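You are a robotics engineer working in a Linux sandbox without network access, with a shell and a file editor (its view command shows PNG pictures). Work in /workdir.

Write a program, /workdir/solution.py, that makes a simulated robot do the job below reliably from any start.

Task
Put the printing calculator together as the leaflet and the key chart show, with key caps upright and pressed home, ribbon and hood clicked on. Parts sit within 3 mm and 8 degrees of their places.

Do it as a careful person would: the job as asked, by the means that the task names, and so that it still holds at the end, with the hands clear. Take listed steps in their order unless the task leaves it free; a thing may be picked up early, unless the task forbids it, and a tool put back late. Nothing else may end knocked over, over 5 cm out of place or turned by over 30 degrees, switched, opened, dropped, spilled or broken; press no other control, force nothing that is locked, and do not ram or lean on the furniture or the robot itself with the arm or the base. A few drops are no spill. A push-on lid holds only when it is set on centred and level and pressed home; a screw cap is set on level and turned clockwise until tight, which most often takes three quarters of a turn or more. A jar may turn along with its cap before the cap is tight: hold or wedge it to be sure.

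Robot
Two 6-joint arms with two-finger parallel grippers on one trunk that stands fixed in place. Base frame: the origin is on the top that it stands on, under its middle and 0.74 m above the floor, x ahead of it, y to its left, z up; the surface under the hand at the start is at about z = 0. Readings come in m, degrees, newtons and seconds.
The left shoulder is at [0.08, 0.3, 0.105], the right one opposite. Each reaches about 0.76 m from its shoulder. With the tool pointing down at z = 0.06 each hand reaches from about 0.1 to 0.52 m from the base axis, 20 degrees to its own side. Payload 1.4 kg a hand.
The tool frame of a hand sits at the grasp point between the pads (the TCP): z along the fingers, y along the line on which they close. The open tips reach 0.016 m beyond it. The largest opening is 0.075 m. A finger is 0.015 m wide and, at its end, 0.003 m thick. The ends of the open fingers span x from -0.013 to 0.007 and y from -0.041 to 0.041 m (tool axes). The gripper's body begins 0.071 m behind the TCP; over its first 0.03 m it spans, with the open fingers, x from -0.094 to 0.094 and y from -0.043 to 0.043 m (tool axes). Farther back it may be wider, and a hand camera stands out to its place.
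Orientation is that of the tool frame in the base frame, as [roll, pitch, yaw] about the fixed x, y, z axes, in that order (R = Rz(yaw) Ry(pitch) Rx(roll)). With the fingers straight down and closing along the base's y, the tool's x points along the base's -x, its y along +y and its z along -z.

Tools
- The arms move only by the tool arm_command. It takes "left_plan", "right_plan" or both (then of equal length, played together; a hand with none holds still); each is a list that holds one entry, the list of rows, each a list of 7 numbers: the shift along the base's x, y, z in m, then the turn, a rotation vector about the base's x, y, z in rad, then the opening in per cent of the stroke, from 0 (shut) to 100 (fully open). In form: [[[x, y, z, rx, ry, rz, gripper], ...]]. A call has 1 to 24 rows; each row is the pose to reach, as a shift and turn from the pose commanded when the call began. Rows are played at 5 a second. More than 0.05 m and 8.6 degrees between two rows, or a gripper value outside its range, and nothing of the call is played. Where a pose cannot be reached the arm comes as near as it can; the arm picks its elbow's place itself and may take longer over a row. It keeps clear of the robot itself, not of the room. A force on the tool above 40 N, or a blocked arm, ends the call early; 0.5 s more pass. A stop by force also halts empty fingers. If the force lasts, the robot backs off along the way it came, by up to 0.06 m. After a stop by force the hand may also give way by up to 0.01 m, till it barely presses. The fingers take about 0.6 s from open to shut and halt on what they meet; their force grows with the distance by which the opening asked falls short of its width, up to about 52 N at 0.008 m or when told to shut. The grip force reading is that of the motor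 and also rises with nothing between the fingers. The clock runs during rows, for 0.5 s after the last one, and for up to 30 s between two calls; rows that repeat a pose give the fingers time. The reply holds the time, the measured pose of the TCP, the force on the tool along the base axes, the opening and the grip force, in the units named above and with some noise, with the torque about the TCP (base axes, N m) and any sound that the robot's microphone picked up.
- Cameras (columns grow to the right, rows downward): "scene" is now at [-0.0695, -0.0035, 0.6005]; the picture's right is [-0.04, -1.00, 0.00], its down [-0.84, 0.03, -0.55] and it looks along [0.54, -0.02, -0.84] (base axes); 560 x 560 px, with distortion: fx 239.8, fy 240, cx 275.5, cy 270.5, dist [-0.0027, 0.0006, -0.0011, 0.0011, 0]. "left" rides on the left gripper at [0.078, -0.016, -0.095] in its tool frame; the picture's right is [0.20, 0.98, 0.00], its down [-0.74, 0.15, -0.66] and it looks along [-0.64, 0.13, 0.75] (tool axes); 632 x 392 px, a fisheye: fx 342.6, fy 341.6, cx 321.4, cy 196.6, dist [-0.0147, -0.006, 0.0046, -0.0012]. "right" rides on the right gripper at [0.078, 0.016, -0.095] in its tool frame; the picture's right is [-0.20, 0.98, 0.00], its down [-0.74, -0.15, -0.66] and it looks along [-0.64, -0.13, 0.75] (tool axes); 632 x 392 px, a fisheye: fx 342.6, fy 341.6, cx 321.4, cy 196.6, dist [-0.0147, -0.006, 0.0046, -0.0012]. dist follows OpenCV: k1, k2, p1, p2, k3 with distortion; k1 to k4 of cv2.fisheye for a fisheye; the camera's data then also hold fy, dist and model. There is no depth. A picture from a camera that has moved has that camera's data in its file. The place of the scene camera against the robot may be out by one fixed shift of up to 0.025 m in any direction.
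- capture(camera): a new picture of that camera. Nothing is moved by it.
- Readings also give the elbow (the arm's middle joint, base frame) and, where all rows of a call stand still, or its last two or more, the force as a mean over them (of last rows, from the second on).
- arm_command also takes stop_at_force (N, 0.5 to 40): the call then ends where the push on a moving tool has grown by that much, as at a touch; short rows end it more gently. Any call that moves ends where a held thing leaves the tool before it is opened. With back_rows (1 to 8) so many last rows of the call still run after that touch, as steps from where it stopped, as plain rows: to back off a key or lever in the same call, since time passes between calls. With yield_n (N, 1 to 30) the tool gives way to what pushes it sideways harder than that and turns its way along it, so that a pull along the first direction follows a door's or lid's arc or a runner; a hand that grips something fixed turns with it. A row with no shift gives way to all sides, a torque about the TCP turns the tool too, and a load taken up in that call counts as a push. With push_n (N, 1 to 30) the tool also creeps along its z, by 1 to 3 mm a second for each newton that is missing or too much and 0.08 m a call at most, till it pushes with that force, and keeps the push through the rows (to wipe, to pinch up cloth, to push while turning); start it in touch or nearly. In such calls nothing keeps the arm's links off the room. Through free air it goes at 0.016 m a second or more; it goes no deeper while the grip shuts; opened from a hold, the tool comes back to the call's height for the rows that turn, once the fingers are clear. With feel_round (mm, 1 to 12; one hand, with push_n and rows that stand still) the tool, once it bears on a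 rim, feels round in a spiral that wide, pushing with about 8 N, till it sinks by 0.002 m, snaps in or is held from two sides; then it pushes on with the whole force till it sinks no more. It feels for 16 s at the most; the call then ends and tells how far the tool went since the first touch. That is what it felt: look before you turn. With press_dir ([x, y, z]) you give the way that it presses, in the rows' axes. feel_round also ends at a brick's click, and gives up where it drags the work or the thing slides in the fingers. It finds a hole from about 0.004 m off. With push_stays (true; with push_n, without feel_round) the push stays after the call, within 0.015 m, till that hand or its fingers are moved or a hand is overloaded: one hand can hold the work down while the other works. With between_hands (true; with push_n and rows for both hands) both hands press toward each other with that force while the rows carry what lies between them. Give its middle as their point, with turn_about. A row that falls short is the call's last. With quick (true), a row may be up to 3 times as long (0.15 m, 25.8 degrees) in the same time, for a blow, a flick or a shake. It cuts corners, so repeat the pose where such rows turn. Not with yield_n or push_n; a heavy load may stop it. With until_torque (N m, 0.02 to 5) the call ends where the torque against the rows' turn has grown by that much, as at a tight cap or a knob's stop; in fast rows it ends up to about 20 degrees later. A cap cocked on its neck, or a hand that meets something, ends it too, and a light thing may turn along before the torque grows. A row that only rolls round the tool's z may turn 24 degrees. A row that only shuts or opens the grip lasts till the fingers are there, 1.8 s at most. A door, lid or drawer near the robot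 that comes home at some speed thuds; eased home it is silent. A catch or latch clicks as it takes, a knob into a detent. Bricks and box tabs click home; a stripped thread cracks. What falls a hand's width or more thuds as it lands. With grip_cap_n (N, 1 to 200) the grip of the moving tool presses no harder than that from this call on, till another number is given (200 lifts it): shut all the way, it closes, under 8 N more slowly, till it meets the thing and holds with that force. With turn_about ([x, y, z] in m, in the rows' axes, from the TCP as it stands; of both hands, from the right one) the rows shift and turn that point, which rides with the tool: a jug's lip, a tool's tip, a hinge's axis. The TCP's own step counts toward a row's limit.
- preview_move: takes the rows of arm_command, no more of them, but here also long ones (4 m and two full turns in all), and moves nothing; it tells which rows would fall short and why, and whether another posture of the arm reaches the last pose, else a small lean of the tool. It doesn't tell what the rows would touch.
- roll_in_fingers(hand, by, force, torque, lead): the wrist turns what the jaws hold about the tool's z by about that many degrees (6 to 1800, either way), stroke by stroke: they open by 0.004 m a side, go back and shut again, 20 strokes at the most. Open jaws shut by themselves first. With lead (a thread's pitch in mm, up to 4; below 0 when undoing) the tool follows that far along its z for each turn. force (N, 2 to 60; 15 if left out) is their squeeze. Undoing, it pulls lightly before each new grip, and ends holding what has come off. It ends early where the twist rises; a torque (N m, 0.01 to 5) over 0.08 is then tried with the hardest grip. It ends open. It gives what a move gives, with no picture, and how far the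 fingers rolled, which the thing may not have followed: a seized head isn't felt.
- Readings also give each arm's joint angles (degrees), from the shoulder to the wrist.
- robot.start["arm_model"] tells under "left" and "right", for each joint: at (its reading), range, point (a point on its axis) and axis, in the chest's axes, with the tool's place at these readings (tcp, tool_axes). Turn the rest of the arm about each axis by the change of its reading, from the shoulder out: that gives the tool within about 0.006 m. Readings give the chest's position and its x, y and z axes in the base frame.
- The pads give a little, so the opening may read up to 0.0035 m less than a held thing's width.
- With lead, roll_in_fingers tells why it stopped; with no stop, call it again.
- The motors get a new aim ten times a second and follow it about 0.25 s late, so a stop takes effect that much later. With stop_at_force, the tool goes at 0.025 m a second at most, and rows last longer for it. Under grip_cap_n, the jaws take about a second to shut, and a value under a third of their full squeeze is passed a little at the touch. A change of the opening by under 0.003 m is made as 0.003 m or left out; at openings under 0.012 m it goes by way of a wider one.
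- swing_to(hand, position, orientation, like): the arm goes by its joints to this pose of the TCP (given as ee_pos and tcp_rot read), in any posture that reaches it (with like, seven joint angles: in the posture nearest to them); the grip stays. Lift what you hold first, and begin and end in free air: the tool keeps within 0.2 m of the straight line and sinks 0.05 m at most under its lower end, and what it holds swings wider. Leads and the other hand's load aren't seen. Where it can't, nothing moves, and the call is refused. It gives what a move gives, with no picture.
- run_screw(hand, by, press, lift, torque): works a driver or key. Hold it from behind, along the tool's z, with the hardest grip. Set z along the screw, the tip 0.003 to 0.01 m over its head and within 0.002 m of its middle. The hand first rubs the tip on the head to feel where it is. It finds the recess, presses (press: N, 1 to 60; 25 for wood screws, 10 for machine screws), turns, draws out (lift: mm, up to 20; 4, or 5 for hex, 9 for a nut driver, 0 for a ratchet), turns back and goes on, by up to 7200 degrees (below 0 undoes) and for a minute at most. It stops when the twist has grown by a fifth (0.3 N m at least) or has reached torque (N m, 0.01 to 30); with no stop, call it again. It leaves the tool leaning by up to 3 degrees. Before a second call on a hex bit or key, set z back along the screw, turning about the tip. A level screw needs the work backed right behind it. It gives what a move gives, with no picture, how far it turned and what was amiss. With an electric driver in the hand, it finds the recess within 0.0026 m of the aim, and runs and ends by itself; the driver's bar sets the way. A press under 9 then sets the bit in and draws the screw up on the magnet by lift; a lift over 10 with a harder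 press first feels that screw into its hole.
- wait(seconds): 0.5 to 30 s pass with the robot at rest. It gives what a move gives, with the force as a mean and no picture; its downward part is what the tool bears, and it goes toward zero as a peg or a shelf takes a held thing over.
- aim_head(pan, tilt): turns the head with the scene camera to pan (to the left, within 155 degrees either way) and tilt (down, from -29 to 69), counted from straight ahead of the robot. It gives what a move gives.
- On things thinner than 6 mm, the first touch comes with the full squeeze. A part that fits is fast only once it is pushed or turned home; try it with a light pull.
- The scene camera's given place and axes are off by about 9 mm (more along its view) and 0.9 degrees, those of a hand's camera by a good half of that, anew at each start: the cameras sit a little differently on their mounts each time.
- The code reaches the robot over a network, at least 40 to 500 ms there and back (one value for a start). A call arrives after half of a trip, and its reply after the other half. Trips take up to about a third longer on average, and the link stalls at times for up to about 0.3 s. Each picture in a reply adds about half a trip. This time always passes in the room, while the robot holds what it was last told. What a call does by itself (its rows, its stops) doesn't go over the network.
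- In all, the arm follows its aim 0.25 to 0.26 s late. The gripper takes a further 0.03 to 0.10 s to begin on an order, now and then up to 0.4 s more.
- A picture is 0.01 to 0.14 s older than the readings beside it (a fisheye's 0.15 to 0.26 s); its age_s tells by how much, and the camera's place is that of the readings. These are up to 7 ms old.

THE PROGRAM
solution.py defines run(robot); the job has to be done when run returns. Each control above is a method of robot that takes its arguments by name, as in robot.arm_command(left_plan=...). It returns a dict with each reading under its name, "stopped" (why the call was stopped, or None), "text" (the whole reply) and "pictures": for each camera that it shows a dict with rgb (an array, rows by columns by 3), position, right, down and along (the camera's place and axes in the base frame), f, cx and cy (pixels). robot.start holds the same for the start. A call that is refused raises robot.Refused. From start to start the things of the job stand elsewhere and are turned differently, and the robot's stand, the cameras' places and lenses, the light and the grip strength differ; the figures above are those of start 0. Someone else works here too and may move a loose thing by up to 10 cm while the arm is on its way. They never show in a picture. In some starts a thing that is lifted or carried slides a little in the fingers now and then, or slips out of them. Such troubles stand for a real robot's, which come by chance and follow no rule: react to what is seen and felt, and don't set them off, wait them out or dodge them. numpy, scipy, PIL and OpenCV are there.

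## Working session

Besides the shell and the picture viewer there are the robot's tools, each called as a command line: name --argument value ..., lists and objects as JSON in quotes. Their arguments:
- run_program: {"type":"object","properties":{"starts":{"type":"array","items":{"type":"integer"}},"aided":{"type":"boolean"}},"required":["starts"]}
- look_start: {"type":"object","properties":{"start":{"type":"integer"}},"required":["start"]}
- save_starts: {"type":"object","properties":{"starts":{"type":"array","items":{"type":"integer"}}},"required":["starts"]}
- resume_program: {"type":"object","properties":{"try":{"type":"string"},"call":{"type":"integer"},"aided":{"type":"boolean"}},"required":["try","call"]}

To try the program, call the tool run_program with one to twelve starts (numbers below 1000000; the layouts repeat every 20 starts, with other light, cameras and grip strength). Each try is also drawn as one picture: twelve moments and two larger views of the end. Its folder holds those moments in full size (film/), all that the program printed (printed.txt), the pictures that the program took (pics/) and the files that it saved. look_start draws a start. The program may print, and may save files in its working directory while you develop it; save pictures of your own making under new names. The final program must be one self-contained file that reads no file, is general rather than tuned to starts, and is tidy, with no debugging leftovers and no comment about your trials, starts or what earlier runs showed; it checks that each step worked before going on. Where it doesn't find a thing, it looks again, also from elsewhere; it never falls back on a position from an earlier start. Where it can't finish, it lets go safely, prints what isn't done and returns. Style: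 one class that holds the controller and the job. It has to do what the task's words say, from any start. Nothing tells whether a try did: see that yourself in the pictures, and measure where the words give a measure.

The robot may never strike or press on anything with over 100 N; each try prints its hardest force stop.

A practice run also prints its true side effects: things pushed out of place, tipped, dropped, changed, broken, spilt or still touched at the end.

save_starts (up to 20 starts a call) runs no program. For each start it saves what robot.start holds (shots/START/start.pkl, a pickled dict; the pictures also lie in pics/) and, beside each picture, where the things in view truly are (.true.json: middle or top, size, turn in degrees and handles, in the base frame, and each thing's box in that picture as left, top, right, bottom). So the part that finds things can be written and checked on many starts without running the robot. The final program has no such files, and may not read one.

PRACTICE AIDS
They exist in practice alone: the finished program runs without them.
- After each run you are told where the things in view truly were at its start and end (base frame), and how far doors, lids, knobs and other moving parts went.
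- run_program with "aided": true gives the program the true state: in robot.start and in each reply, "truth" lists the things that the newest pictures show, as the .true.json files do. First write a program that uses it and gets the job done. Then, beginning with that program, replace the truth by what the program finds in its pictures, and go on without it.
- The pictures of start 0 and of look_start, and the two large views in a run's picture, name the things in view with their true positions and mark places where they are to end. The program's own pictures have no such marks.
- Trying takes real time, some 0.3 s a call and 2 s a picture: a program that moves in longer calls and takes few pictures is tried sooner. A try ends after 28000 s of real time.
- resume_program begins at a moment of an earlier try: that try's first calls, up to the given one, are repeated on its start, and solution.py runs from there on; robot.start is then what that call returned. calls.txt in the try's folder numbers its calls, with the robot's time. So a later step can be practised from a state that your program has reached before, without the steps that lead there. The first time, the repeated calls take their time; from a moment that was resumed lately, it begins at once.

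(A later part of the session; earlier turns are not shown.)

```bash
        gain = arm.doubt @ H.T @ np.linalg.inv(H @ arm.doubt @ H.T + np.diag(np.repeat([0.8, 0.003], 3) ** 2))
        arm.error, arm.doubt = arm.error + gain @ surprise, arm.doubt - gain @ H @ arm.doubt

    def look_near(self, arm):
        """A picture from the hand that is lined up with the calculator if the hand is above it."""
        view, (x, y) = self.look(arm), self.tool(arm)[:2, 3]
        if abs(x) < 130 and abs(y) < 90 and self.register(view):
            self.learn(arm, view)
        return self.furnish(view)

    def calibrate_arm(self, arm):
        """Looks at the calculator from several sides to learn where the hand truly is."""
        seen = 0
        arm.error, arm.doubt = np.zeros(len(ERROR_SPREAD)), np.diag(ERROR_SPREAD ** 2)
        for x, y, yaw in ((-80, 70, 0), (-40, 0, 0), (-50, 40, -80), (-110, 30, -20), (-60, 110, -50), (-100, 0, 0)):
            goal = self.within_reach(arm, shifted(x, y * arm.side, TRAVEL_HEIGHT) @ downward(yaw * arm.side))
            if goal is not None and seen < 3:
                self.travel(arm, goal)
                view = self.look(arm)
                if self.register(view, 10 if seen else 54):
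                    self.learn(arm, view)
                    seen += 1
        if seen < 2:
            raise Setback(f'the {arm.hand} hand does not see the calculator')

    def orient(self):
        """Finds the calculator, tunes both arms to it and looks over the trays."""
        self.sightings = []
        self.find_calculator()
        for arm in self.arms:
            self.make_way_for(arm)
            if arm.eye is None:
                self.calibrate_eye(arm)
            self.set_grip(arm, WIDEST)
            self.calibrate_arm(arm)
            for x, y in OVERVIEWS:
                self.survey(x, y * arm.side)
        self.oriented = True

    # ------------------------------------------------------------ finding the parts

    def scan(self, view, expected=()):
        """Notes the loose parts that stand upright in a picture, and returns these sightings."""
        fresh = sightings_in(view, [part for part in self.parts if not part.fitted], expected)
        self.sightings = distinct(fresh + self.sightings)
        return fresh

    def survey(self, x, y):
        """Scans the table from above a place, with the fingers shut and out of the way; returns the view, if any."""
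        arm = self.nearer_arm(x, y)
        goal = self.within_reach(arm, shifted(x, y, TRAVEL_HEIGHT) @ downward())
        if goal is None or x > apply(self.room, [BOARD_FOOT, y, 0])[0] - 60 or not self.can_go(arm, goal):
            return None
        arm.grip = 0
        self.travel(arm, goal)
        view = self.furnish(self.look(arm))
        self.scan(view)
        return view

    def likeliest(self, part):
        """The sighting that may best be the part, if any may."""
        def odds(s):
            return s.trust - 4 * (s.best - s.matches[part.name][0])
        return max((s for s in self.sightings if part.name in s.matches and odds(s) > 0.2), key=odds, default=None)

    def forget(self, T):
        self.sightings = [sighting for sighting in self.sightings if gap_between(sighting.pose, T)[0] > 10]

    def upright(self, part, sighting):
        """The part's pose in a sighting; of the turns that look alike, the one next to its turn on the calculator."""
        yaw = heading(sighting.pose) + sighting.matches[part.name][1]
        return shifted(*sighting.pose[:3, 3]) @ turned(z=(yaw + 45) % part.symmetry - 45)

    def hover_over(self, hold):
        self.make_way_for(hold.arm)
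        hold.arm.grip = min(hold.width + hold.spare, WIDEST)
        self.travel(hold.arm, shifted(z=30 + hold.shape.half[2]) @ hold.source @ hold.grasp)
        return self.look_near(hold.arm)

    def check_sighting(self, part, sighting):
        """Brings an open hand above a sighting; returns the hold if it is the part indeed."""
        self.forget(sighting.pose)
        source = part.last_seen = self.upright(part, sighting)
        hold = self.plan_fitting(part, source) or self.plan_setting_down(part, part, source)
        for seen in self.scan(self.hover_over(hold), [sighting]) if hold else ():
            if part.name in seen.matches and seen.matches[part.name][0] == seen.best > 0.62:
                hold.source = self.upright(part, seen)
                distance, angle = gap_between(source, hold.source)
                if distance < 8 and angle < 12:
                    self.forget(seen.pose)
                    return hold
        return None

    def views_of(self, place):
        """Pictures of a place from two sides, from close by."""
        views, scene, arm = [], self.obstacles(), self.nearer_arm(*place[:2])
        for yaws in ((0, 20, -20), (-75, 75, -50, 50), (50, -50)):
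            goals = (shifted(*place) @ shifted(z=height) @ downward(yaw * arm.side, lean)
                     for yaw, height, lean in grid(yaws, (60, 85, 110), (10, 0, 25)))
            goal = next((T for T in goals if len(views) < 2 and self.aim_for(arm, T).room > 5
                         and clearance(apply(T, hand_points(0)), scene) > 10 and self.can_go(arm, T)), None)
            if goal is not None:
                arm.grip = 0
                self.travel(arm, goal)
                views.append(self.look_near(arm))
        return views

    def check_suspect(self, part, place):
        """Takes a close look at something that may be the part, tumbled; returns a hold to set it down better."""
        views = self.views_of(place)
        found = tumbled_pose(views, part, place) if len(views) > 1 else None
        if found is None or found.share < 0.6:
            return None
        for view in views:
            if any(gap_between(seen.pose, found.pose)[0] < 8 and seen.best > 0.7
                   for seen in self.scan(view, [Record(pose=found.pose, shape=part)])):
                return None
        self.forget(found.pose)
        hold = self.plan_setting_down(part, found.shape, found.pose)
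        if hold:
            self.hover_over(hold)
        return hold

    def approach(self, part):
        """Finds the part, wherever and however it lies, and returns a hold with the open hand above it."""
        places, checked = list(SEARCH_VIEWS), []
        if part.last_seen is not None:
            places.append(tuple(part.last_seen[:2, 3] - [20, 0]))
        for turn in range(len(places)):
            for _ in range(3):
                sighting = self.likeliest(part)
                hold = sighting and (turn or not part.dropped) and self.check_sighting(part, sighting)
                if hold:
                    return hold
            if part.last_seen is not None:
                places.sort(key=lambda place: norm(part.last_seen[:2, 3] - [20, 0] - place))
            view = self.survey(*places.pop(0))
            if view and (part.dropped or turn > 3) and not self.likeliest(part):
                ground = [(self.surroundings, view.room), (self.calculator, view.frame)]
                known = self.fitted_parts(view.frame) + self.loose_parts(view.frame)
                for place in [p for p in suspects(view, part, ground, known) if all(norm(p - q) > 12 for q in checked)][:2]:
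                    checked.append(place)
                    hold = self.check_suspect(part, place)
                    if hold:
                        return hold
        raise Setback(f'{part.name} is not to be found within reach')

    # ------------------------------------------------------------ planning

    def ease(self, arm, T, openings, scene):
        """How easily the arm gets to a tool pose from above, and how free the hand is there."""
        room = min(self.aim_for(arm, shifted(z=height) @ T).room for height in (0, 45))
        free = clearance(apply(T, hand_points(*openings)), scene) if room > 2 else -1
        return min(room, 10) / 2 + 2 * min(free, 6) if free > -1 else -np.inf

    def holds_on(self, part, shape, source, leans, tips):
        """The ways in which either arm may take a part, or its stand-in, where it lies."""
        scene = self.obstacles()
        for grasp, width, awkward in grasps_on(shape, leans, tips):
            T = source @ grasp
            for arm in self.arms if T[2, 2] < -0.78 else ():
                ease, spare = max((self.ease(arm, T, (width - 2, width + spare / 2, width + spare), scene)
                                   + spare / 3, spare) for spare in (24, 16, 10))
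                again = sum(hand == arm.hand and gap_between(grasp, tried)[1] < 5 for hand, tried in part.tried)
                merit = ease - awkward - 4 * again + 2 * (arm.side * source[1, 3] > 0)
                if np.isfinite(merit):
                    yield Record(part=part, shape=shape, arm=arm, source=source, grasp=grasp, width=width,
                                 spare=spare, merit=merit, clicked=False)

    def best_hold(self, holds):
        """Of holds with their targets, the best one that keeps clear of the robot's body; or None."""
        holds = sorted((hold for hold in holds if np.isfinite(hold.merit)), key=lambda hold: -hold.merit)
        return next((hold for hold in holds
                     if all(self.can_go(hold.arm, T @ hold.grasp) for T in (hold.source, hold.target))), None)

    def plan_fitting(self, part, source):
        """A hold that suits both where the part stands and its seat."""
        holds, scene = list(self.holds_on(part, part, source, (0, 10, 20, 30), [part.tips])), self.obstacles()
        for hold in holds:
            hold.target = part.seat
            hold.merit += self.ease(hold.arm, part.seat @ hold.grasp, (hold.width - 2, hold.width + 7), scene)
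        return self.best_hold(holds)

    def plan_setting_down(self, part, shape, source):
        """A hold that brings the part to a free spot on a tray, and nearer to upright and straight than it is."""
        holds = list(self.holds_on(part, shape, source, spread(48, 12), [part.tips, part.tips + 4]))
        spots = [shifted(*apply(self.room, [x, y, TRAY_FLOOR])) for x, y in REST_SPOTS]
        spots = sorted((T for T in spots if all(gap_between(s.pose, T)[0] > norm(s.shape.half) + norm(part.half) + 15
                                                for s in self.sightings)), key=lambda T: gap_between(source, T)[0])
        turns, scene, plans = [downward(*turn) for turn in grid((0, 90, -90), spread(36, 12))], self.obstacles(), []
        for arm in self.arms:
            for turn in turns:
                ends = (T @ shifted(z=9) @ turn @ shifted(*-PAD) for T in spots)
                end = next((T for T in ends if self.ease(arm, T, (17, 41), scene) > 10), None)
                for hold in [hold for hold in holds if hold.arm is arm and end is not None]:
                    target = end @ inv(hold.grasp)
                    target[2, 3] += TRAY_FLOOR - apply(target, shape.model.solids[0].corners)[:, 2].min()
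                    merit = hold.merit - work_left(shape, target) - gap_between(source, target)[0] / 50
                    plans.append(Record(**{**vars(hold), 'target': target, 'merit': merit}))
        return self.best_hold(plans)

    # ------------------------------------------------------------ picking up and setting down

    def pick_up(self, hold):
        """Lowers the open fingers round the part, centres them by sight, grips and lifts."""
        arm, part, shape, source = hold.arm, hold.part, hold.shape, hold.source
        part.tried.append((arm.hand, hold.grasp))
        part.last_seen, part.dropped = source, True
        self.move(arm, shifted(z=2 * shape.half[2] + 4) @ source @ hold.grasp, pace=12)
        for tolerance in (1, 1.3, 1.6, 2):
            self.move(arm, source @ hold.grasp, pace=8)
            view = self.look(arm)
            guess = view.frame @ hold.source
            found = locate(view, shape, guess, poses_near(guess, 7), (1.5, 1.5, 1.5, 0.01, 0.01, 0.2))
            if found.share < 0.6 and min(found.share, found.match) < 0.4:
                raise Setback(f'{part.name} does not lie between the fingers')
            source = inv(view.frame) @ found.pose
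            miss = untwist(inv(self.tool(arm)) @ source @ hold.grasp)
            if (np.abs(miss) < tolerance * np.array([2.2, 4, 1.8, 1, 1, 0.08])).all():
                break
        else:
            raise Setback(f'the fingers do not get round {part.name}')
        hold.source, hold.in_hand = source, twist(miss * [1, 0, 1, 0, 1, 0]) @ inv(hold.grasp)
        self.set_grip(arm, 0, part.squeeze)
        if abs(self.opening(arm) - hold.width + 1) > (3 if hold.target is part.seat else 5):
            self.let_go(hold)
            raise Setback(f'{part.name} is askew between the fingers')
        arm.held = hold
        self.rise(arm, 20)

    def let_go(self, hold):
        self.command(hold.arm, [-4 * DOWN] * 3)
        hold.arm.held = None
        self.set_grip(hold.arm, max(hold.width, self.opening(hold.arm)) + 9)
        self.rise(hold.arm, 35)

    def set_down(self, hold, target):
        goal = target @ inv(hold.in_hand)
        self.carry(hold.arm, shifted(z=20) @ goal)
        self.move(hold.arm, shifted(z=-3) @ goal, pace=5)
        hold.part.last_seen = target
        self.let_go(hold)

    # ------------------------------------------------------------ fitting

    def held_pose(self, hold, view):
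        """The held part's pose in the camera. A picture tells its bearing well, but hardly its distance."""
        eye, part = hold.arm.eye, hold.part
        expected = eye @ hold.in_hand
        sight = unit(expected[:3, 3]) @ expected[:3, :3]
        slack = np.diag(np.repeat([4, 0.03], 3) ** 2)
        slack[:3, :3] -= (4 ** 2 - 0.3 ** 2) * np.outer(sight, sight)
        found = locate(view, part, expected, eye @ around(np.eye(4), spread(4, 1)) @ hold.in_hand, slack)
        if found.share + found.match < 1.1 or gap_between(expected, found.pose)[0] > 2:
            slides = twists(grid(spread(6, 2), [0], spread(9, 1), [0], np.radians(spread(30, 6)), [0]))
            guesses = eye @ shifted(*PAD) @ slides @ shifted(*-PAD) @ hold.in_hand
            slid = locate(view, part, expected, guesses, (1, 1, 5, 0.1, 0.1, 0.05))
            if slid.share + slid.match > max(0.8, found.share + found.match - 0.1):
                found, hold.in_hand = slid, inv(eye) @ slid.pose
        if found.share + found.match < 0.8:
            raise Setback(f'{part.name} is not to be seen between the fingers')
        return found.pose

    def watch(self, hold):
        """A registered view, with the poses of the tool and of the held part against the calculator."""
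        view = self.look(hold.arm)
        held = self.held_pose(hold, view)
        view.hiding.append((hold.part.model, held))
        if not (self.register(view) or self.register(view, 30)):
            self.oriented = False
            raise Setback('the calculator is not where it was')
        view.hiding.pop()
        view.tool, view.part = inv(view.frame) @ hold.arm.eye, inv(view.frame) @ held
        return view

    def feel_depth(self, hold, view):
        """The part stands on its mount's rim: that known height tells how far from the camera it really is."""
        sight = unit((view.part - inv(view.frame))[:3, 3])
        farther = np.clip((hold.part.seat[2, 3] + hold.part.entry - view.part[2, 3]) / sight[2], -4, 4)
        view.part = shifted(*farther * sight) @ view.part
        hold.in_hand = inv(view.tool) @ view.part

    def set_on(self, hold):
        """Lines the part up over its mount and lowers it gently; where it lands on the mount's rim, it tries again."""
        arm, part = hold.arm, hold.part

        def step_to(height):
            return step_between(view.tool, shifted(z=height) @ part.seat @ inv(view.part) @ view.tool)

        def offset():
            return (view.part - part.seat)[:3, 3]

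        self.carry(arm, shifted(z=part.hover + 12) @ part.seat @ inv(hold.in_hand))
        view, level = self.watch(hold), None
        self.learn(arm, view)
        for attempt in range(14):
            miss = norm(offset()[:2])
            lowering = level is not None or attempt > 0 and miss < 2
            target = (part.gate or -5) if lowering else part.hover
            step = step_to(target) * np.where(DOWN, 1, 1 if miss > 3 else 0.8)
            if level is not None:
                step[2] = target - level
            self.creep(arm, step, part.hover + 10 - target)
            view, level = self.watch(hold), target if lowering else None
            if lowering and part.gate and offset()[2] < part.gate + 4:
                self.command(arm, [step_to(-5) * share for share in np.linspace(0.1, 1, 12)] + [step_to(-5)])
                view, level = self.watch(hold), -5
            if (hold.clicked or lowering and offset()[2] < 0.6 * part.entry) and self.press_home(hold):
                return
            if lowering and not part.gate and offset()[2] > 0.3 * part.entry:
                self.feel_depth(hold, view)
        raise Setback(f'{part.name} does not go onto its mount')

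    def press_home(self, hold):
        for force in (hold.part.press, hold.part.press + 8) if hold.part.press else ():
            self.push_down(hold.arm, force)
            if hold.clicked:
                break
        return hold.clicked or not hold.part.press

    def sits_right(self, view, part):
        seat = view.frame @ part.seat
        found = locate(view, part, seat, poses_near(seat, 4), (3, 3, 1, 0.03, 0.03, 0.1))
        distance, angle = gap_between(seat, found.pose)
        return found.share + found.match > 0.9 and distance < 3 and angle < 8

    def fit_part(self, hold):
        """Puts the held part on, lets go of it, and makes sure that it sits as it should."""
        part = hold.part
        try:
            self.set_on(hold)
        except Setback:
            if not (hold.clicked and hold.arm.held):
                raise
        self.let_go(hold)
        part.last_seen = part.seat
        part.fitted = (self.sits_right(self.look_near(hold.arm), part)
                       or any(self.sits_right(view, part) for view in self.views_of(part.seat[:3, 3])))

    # ------------------------------------------------------------ the whole job

    def install(self, part):
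        for _ in range(12):
            try:
                for hold in [arm.held for arm in self.arms if arm.held]:
                    self.set_down(hold, hold.source)
                if not self.oriented:
                    self.orient()
                hold = self.approach(part)
                self.pick_up(hold)
                if hold.target is part.seat:
                    self.fit_part(hold)
                else:
                    self.set_down(hold, hold.target)
            except Setback as setback:
                print('trying again:', setback)
            if part.fitted:
                return
        raise Setback(f'{part.name} could not be fitted')

    def assemble(self):
        for part in self.parts:
            self.install(part)
        for arm in self.arms:
            self.park(arm)
EOF
cat > scratch/e7.py <<'EOF'
def body(job):
    notes=open('notes.txt','w'); spy=job.spy
    def note(*a): print(spy.n,*a,file=notes,flush=True)
    spy.note=note
    def wrap(name,after):
        f=getattr(job,name)
        def g(*a,**k):
            try: r=f(*a,**k)
            except Setback as e: note('!!',name,e); raise
            after(r,*a); return r
        setattr(job,name,g)
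    V=lambda:spy.views[-1]
    Q=lambda:'q %.2f %.2f'%(V().located.share,V().located.match)
    R=lambda:'reg %.2f %d'%(V().found.share,V().found.count) if hasattr(V(),'found') else 'noreg'
    def yl(T): return '%.0f/%.0f'%(np.degrees(np.arctan2(-T[0,1],T[1,1])),np.degrees(np.arctan2(np.cross(T[:3,1],UP)@T[:3,2],-T[2,2])))
    def planned(h): return h and f'{h.arm.hand[0]}{yl(h.grasp)} spare {h.spare} merit {h.merit:.0f}'
    wrap('plan_fitting',lambda r,p,s:note('== plan',p.name,planned(r),show(s)))
    wrap('plan_setting_down',lambda r,p,sh,s:note('== move',p.name,planned(r),show(s@sh.turn),r and f'tool {yl(s@r.grasp)} -> {yl(r.target@r.grasp)} at {r.target[:3,3]} left {work_left(sh,r.target):.0f}'))
    wrap('scan',lambda r,*a:note('scan',' '.join('%s:%.2f'%(max(s.matches,key=s.matches.get),s.best) for s in r)))
    wrap('pick_up',lambda r,h:note('picked',Q(),untwist(h.in_hand@h.grasp)[[0,2,4]]*[1,1,57],round(job.opening(h.arm),1)))
    wrap('watch',lambda r,h:note('  off',step_between(h.part.seat,r.part)*K,'inhand',untwist(inv(r.tool)@r.part@h.grasp)[[0,1,2,4]]*[1,1,1,57],Q(),R(),'F',job.readings[h.arm.hand+'_ft_force']))
    wrap('feel_depth',lambda r,h,v:note('  felt',step_between(h.part.seat,v.part)[:3]))
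    wrap('press_home',lambda r,h:note('  pressed',r))
    wrap('creep',lambda r,a,s,l:l>24.5 and note('  mode c'))
    wrap('move_frame',lambda r,T:note('FRAME',show(T)))
    wrap('set_on',lambda *a:0); wrap('approach',lambda *a:0); wrap('set_down',lambda r,h,T:note('set down',T[:3,3]))
    wrap('sits_right',lambda r,v,p:note('sits',p.name,r,step_between(p.seat,inv(v.frame)@v.located.pose)*K,'q %.2f %.2f'%(v.located.share,v.located.match),R()))
    for name,after in (('suspects',lambda r:note('suspects',[p.round().tolist() for p in r])),('tumbled_pose',lambda r:note('tumbled %.2f %.2f'%(r.share,r.merit),show(r.pose@r.shape.turn)))):
        def g(*a,f=globals()[name],after=after): r=f(*a); after(r); return r
        globals()[name]=g
    try: tweak(job); job.assemble()
    except Exception as e: print('FAILED',repr(e)); note(traceback.format_exc())
    print('fitted',' '.join(p.name for p in job.parts if p.fitted))
def run(robot): spied(robot,body)
def tweak(job): pass
EOF
tools/mk.sh scratch/e7.py && cat > scratch/f5.py <<'EOF'
import sys; sys.path.insert(0,'/workdir/scratch')
from f4 import *
def yl(T): return '%.0f/%.0f'%(np.degrees(np.arctan2(-T[0,1],T[1,1])),np.degrees(np.arctan2(np.cross(T[:3,1],UP)@T[:3,2],-T[2,2])))
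for s in (0,2,3,14):
    st,o,T=layout(s); job=CalculatorAssembly(Record(start=st)); job.world=shifted(*o); job.room=np.eye(4); job.can_go=lambda *a:True
    out=[]; t=time.time()
    for p in job.parts:
        job.sightings=[Record(shape=q,pose=T[q.name],best=1) for q in job.parts if not q.fitted and q is not p]
        src=job.upright(p,Record(pose=T[p.name],matches={p.name:(1,0)}))
        h=job.plan_fitting(p,src); p.fitted=True
        out.append(f"{p.name}:{h.arm.hand[0]}{yl(h.grasp)}({h.spare},{h.merit:.0f})")
    print(s,o.round(),*out,round(time.time()-t))
EOF
python scratch/f5.py
```

```text
0 [350.   0.] ribbon:r-0/20(24,41) hood:r90/20(24,36) roll:r90/30(24,37) 7:l-90/0(24,35) 8:r-0/10(24,37) 9:l-0/10(24,38) -:l-0/20(24,36) 4:l-0/10(24,38) 5:l-0/10(24,38) 6:r-0/10(24,38) +:l-0/10(24,37) 1:l-0/10(24,38) 2:r-0/10(24,38) 3:l-0/10(24,38) T:l-0/10(24,38) 0:l-0/20(24,41) 26
2 [300.   0.] ribbon:r-0/10(24,42) hood:r90/10(24,38) roll:r90/20(24,38) 7:l-90/0(24,36) 8:r-0/10(24,38) 9:l-0/10(24,38) -:l-0/10(24,37) 4:l-0/10(24,38) 5:l-0/10(24,38) 6:r-0/10(24,38) +:l-0/10(24,38) 1:l-0/10(24,38) 2:r-0/10(24,38) 3:l-0/10(24,38) T:l-0/10(24,38) 0:l-0/20(24,41) 23
3 [350. 100.] ribbon:r-0/30(24,40) hood:r90/30(24,35) roll:l-90/10(24,36) 7:l-0/10(24,38) 8:r-0/30(24,35) 9:l-0/10(24,38) -:l-0/10(24,38) 4:l-0/10(24,38) 5:l-0/10(24,38) 6:r-0/20(24,36) +:l-0/10(24,38) 1:l-0/10(24,38) 2:r-0/20(24,35) 3:l-0/10(24,38) T:l-0/10(24,38) 0:l-0/20(24,41) 22
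14 [ 350. -100.] ribbon:r-0/10(24,42) hood:r90/10(24,38) roll:r90/0(24,40) 7:r-0/20(24,34) 8:r-0/10(24,38) 9:l-0/30(24,35) -:r-0/30(24,33) 4:l-0/10(24,38) 5:l-0/20(24,36) 6:r-0/10(24,38) +:l-90/30(24,32) 1:l-0/10(24,38) 2:r-0/10(24,38) 3:l-0/20(24,36) T:r-0/10(24,36) 0:l-0/20(24,41) 21
```

```bash
cd /workdir && ls && wc -l src/*.py && cat tools/mk.sh && cat scratch/e7.py && cat src/a_geometry.py
```

```text
__pycache__
pics
runs
scratch
shots
solution.py
src
start0
tools
  166 src/a_geometry.py
  194 src/b_vision.py
  195 src/c_shapes.py
  212 src/d_spot.py
  619 src/e_job.py
 1386 total
#!/bin/bash
cd /workdir; for f in src/*.py; do cat $f; [ $f != src/e_job.py ] && printf '\n\n'; done > solution.py; [ $# -gt 0 ] && cat scratch/dev.py "$@" >> solution.py; python -m py_compile solution.py
def body(job):
    notes=open('notes.txt','w'); spy=job.spy
    def note(*a): print(spy.n,*a,file=notes,flush=True)
    spy.note=note
    def wrap(name,after):
        f=getattr(job,name)
        def g(*a,**k):
            try: r=f(*a,**k)
            except Setback as e: note('!!',name,e); raise
            after(r,*a); return r
        setattr(job,name,g)
    V=lambda:spy.views[-1]
    Q=lambda:'q %.2f %.2f'%(V().located.share,V().located.match)
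    R=lambda:'reg %.2f %d'%(V().found.share,V().found.count) if hasattr(V(),'found') else 'noreg'
    def yl(T): return '%.0f/%.0f'%(np.degrees(np.arctan2(-T[0,1],T[1,1])),np.degrees(np.arctan2(np.cross(T[:3,1],UP)@T[:3,2],-T[2,2])))
    def planned(h): return h and f'{h.arm.hand[0]}{yl(h.grasp)} spare {h.spare} merit {h.merit:.0f}'
    wrap('plan_fitting',lambda r,p,s:note('== plan',p.name,planned(r),show(s)))
    wrap('plan_setting_down',lambda r,p,sh,s:note('== move',p.name,planned(r),show(s@sh.turn),r and f'tool {yl(s@r.grasp)} -> {yl(r.target@r.grasp)} at {r.target[:3,3]} left {work_left(sh,r.target):.0f}'))
    wrap('scan',lambda r,*a:note('scan',' '.join('%s:%.2f'%(max(s.matches,key=s.matches.get),s.best) for s in r)))
    wrap('pick_up',lambda r,h:note('picked',Q(),untwist(h.in_hand@h.grasp)[[0,2,4]]*[1,1,57],round(job.opening(h.arm),1)))
    wrap('watch',lambda r,h:note('  off',step_between(h.part.seat,r.part)*K,'inhand',untwist(inv(r.tool)@r.part@h.grasp)[[0,1,2,4]]*[1,1,1,57],Q(),R(),'F',job.readings[h.arm.hand+'_ft_force']))
    wrap('feel_depth',lambda r,h,v:note('  felt',step_between(h.part.seat,v.part)[:3]))
    wrap('press_home',lambda r,h:note('  pressed',r))
    wrap('creep',lambda r,a,s,l:l>24.5 and note('  mode c'))
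    wrap('move_frame',lambda r,T:note('FRAME',show(T)))
    wrap('set_on',lambda *a:0); wrap('approach',lambda *a:0); wrap('set_down',lambda r,h,T:note('set down',T[:3,3]))
    wrap('sits_right',lambda r,v,p:note('sits',p.name,r,step_between(p.seat,inv(v.frame)@v.located.pose)*K,'q %.2f %.2f'%(v.located.share,v.located.match),R()))
    for name,after in (('suspects',lambda r:note('suspects',[p.round().tolist() for p in r])),('tumbled_pose',lambda r:note('tumbled %.2f %.2f'%(r.share,r.merit),show(r.pose@r.shape.turn)))):
        def g(*a,f=globals()[name],after=after): r=f(*a); after(r); return r
        globals()[name]=g
    try: tweak(job); job.assemble()
    except Exception as e: print('FAILED',repr(e)); note(traceback.format_exc())
    print('fitted',' '.join(p.name for p in job.parts if p.fitted))
def run(robot): spied(robot,body)
def tweak(job): pass
"""Puts the printing calculator together: ribbon, hood, paper roll, then the key caps row by row.

Lengths are in mm and poses are 4x4 matrices. Places are given in the calculator's frame: the
origin lies on the table under its body, x points to its back, y to its left and z up.
"""
from functools import lru_cache
from types import SimpleNamespace as Record

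import cv2
import numpy as np
from scipy.spatial import ConvexHull
from scipy.spatial.transform import Rotation

# ---------------------------------------------------------------- poses

UP = np.array([0.0, 0.0, 1.0])
norm = np.linalg.norm


def unit(v):
    return v / (norm(v, axis=-1, keepdims=True) + 1e-12)


def pose(rotation=None, position=(0, 0, 0)):
    T = np.eye(4)
    if rotation is not None:
        T[:3, :3] = rotation
    T[:3, 3] = position
    return T


def inv(T):
    return pose(T[:3, :3].T, -T[:3, :3].T @ T[:3, 3])


def apply(T, points):
    return np.asarray(points, float) @ T[:3, :3].T + T[:3, 3]


def rotation_of(vector):
    return cv2.Rodrigues(np.array(vector, float))[0]


def vector_of(T):
    return Rotation.from_matrix(T[:3, :3]).as_rotvec()


def turned(x=0.0, y=0.0, z=0.0):
    """The pose that turns by so many degrees about the fixed x, y and z axes."""
    return pose(Rotation.from_euler('xyz', [x, y, z], degrees=True).as_matrix())


def shifted(x=0.0, y=0.0, z=0.0):
    return pose(None, (x, y, z))


def downward(yaw=0.0, lean=0.0):
    """A tool that points down, with its camera on the near side and its fingers leaning away from it."""
    return turned(y=180 - lean, z=yaw)


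def twist(step):
    return pose(rotation_of(step[3:]), step[:3])


def twists(steps):
    T = np.tile(np.eye(4), (len(steps), 1, 1))
    T[:, :3, :3], T[:, :3, 3] = Rotation.from_rotvec(steps[:, 3:]).as_matrix(), steps[:, :3]
    return T


def untwist(T):
    return np.r_[T[:3, 3], vector_of(T)]


def stepped(T, step):
    """T shifted, and turned about its own origin, along the axes of the frame that it is given in."""
    return pose(rotation_of(step[3:]) @ T[:3, :3], T[:3, 3] + step[:3])


def step_between(start, end):
    return np.r_[end[:3, 3] - start[:3, 3], vector_of(end @ inv(start))]


def gap_between(start, end):
    """Distance in mm and angle in degrees."""
    step = step_between(start, end)
    return norm(step[:3]), np.degrees(norm(step[3:]))


def line(start, end, pace):
    """Evenly spaced poses that lead from start to end, at most pace apart."""
    distance, angle = gap_between(start, end)
    count = int(max(distance / pace, angle / 7.5)) + 1
    return [stepped(start, step_between(start, end) * (k + 1) / count) for k in range(count)]


def heading(T):
    return np.degrees(np.arctan2(T[1, 0], T[0, 0]))


def grid(*axes):
    return np.stack(np.meshgrid(*axes, indexing='ij'), -1).reshape(-1, len(axes)).astype(float)


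def spread(half, step):
    return np.arange(-half, half + step / 2, step)


def around(T, x=(0,), y=(0,), z=(0,), yaw=(0,)):
    """T with every combination of these shifts and turns, along its own axes."""
    return T @ twists(grid(x, y, z, [0], [0], np.radians(yaw)))


# ---------------------------------------------------------------- arm kinematics

JOINTS = [0, 1, 3, 4, 5, 6]
JOINT_STIFFNESS = np.repeat([80e3, 10e3], 3)  # N mm per radian


def chain_of(model, chest):
    return Record(zero=np.radians(model['at'])[JOINTS],
                  limits=np.radians(model['range'])[JOINTS],
                  points=(np.array(model['point'])[JOINTS] + chest) * 1000,
                  axes=unit(np.array(model['axis'], float)[JOINTS]),
                  tool=pose(Rotation.from_matrix(np.transpose(model['tool_axes'])).as_matrix(),
                            (np.array(model['tcp']) + chest) * 1000))


def forward(chain, joints):
    """The tool's pose in the base frame, and its Jacobian."""
    T, axes, points = np.eye(4), [], []
    for axis, point, angle in zip(chain.axes, chain.points, joints - chain.zero):
        axes.append(T[:3, :3] @ axis)
        points.append(apply(T, point))
        R = rotation_of(axis * angle)
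        T = T @ pose(R, point - R @ point)
    T = T @ chain.tool
    return T, np.vstack([np.cross(axes, T[:3, 3] - points).T, np.transpose(axes)])


def solve_joints(chain, goal, guess=None):
    """Joint angles for a pose, and the degrees left to the nearest limit (below 0: out of reach)."""
    joints, weight = np.array(chain.zero if guess is None else guess), np.repeat([1.0, 200.0], 3)
    for _ in range(25):
        T, J = forward(chain, joints)
        error, J = step_between(T, goal) * weight, J * weight[:, None]
        if norm(error) < 0.05:
            room = np.minimum(joints - chain.limits[:, 0], chain.limits[:, 1] - joints)
            return joints, np.degrees(room.min())
        change = J.T @ np.linalg.solve(J @ J.T + 10 * np.eye(6), error)
        joints += change * min(1, 0.5 / np.abs(change).max())
    return joints, -90.0


def error_basis(chain, joints):
    """How joint offsets, the arm's footing, the hand's seating and sag move the tool off its reading."""
    T, J = forward(chain, joints)
    footing = np.eye(6)
    footing[:3, 3:] = np.cross(np.eye(3), T[:3, 3] - chain.points[0]).T
    return np.hstack([J, footing, np.kron(np.eye(2), T[:3, :3]), J[:, 1:4] * J[2, 1:4] / 1000])


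ERROR_SPREAD = np.r_[[0.035] * 6, 25, 25, 4, 0.01, 0.01, 0.04, [2] * 3, [0.01] * 3, [0.06] * 3]
```

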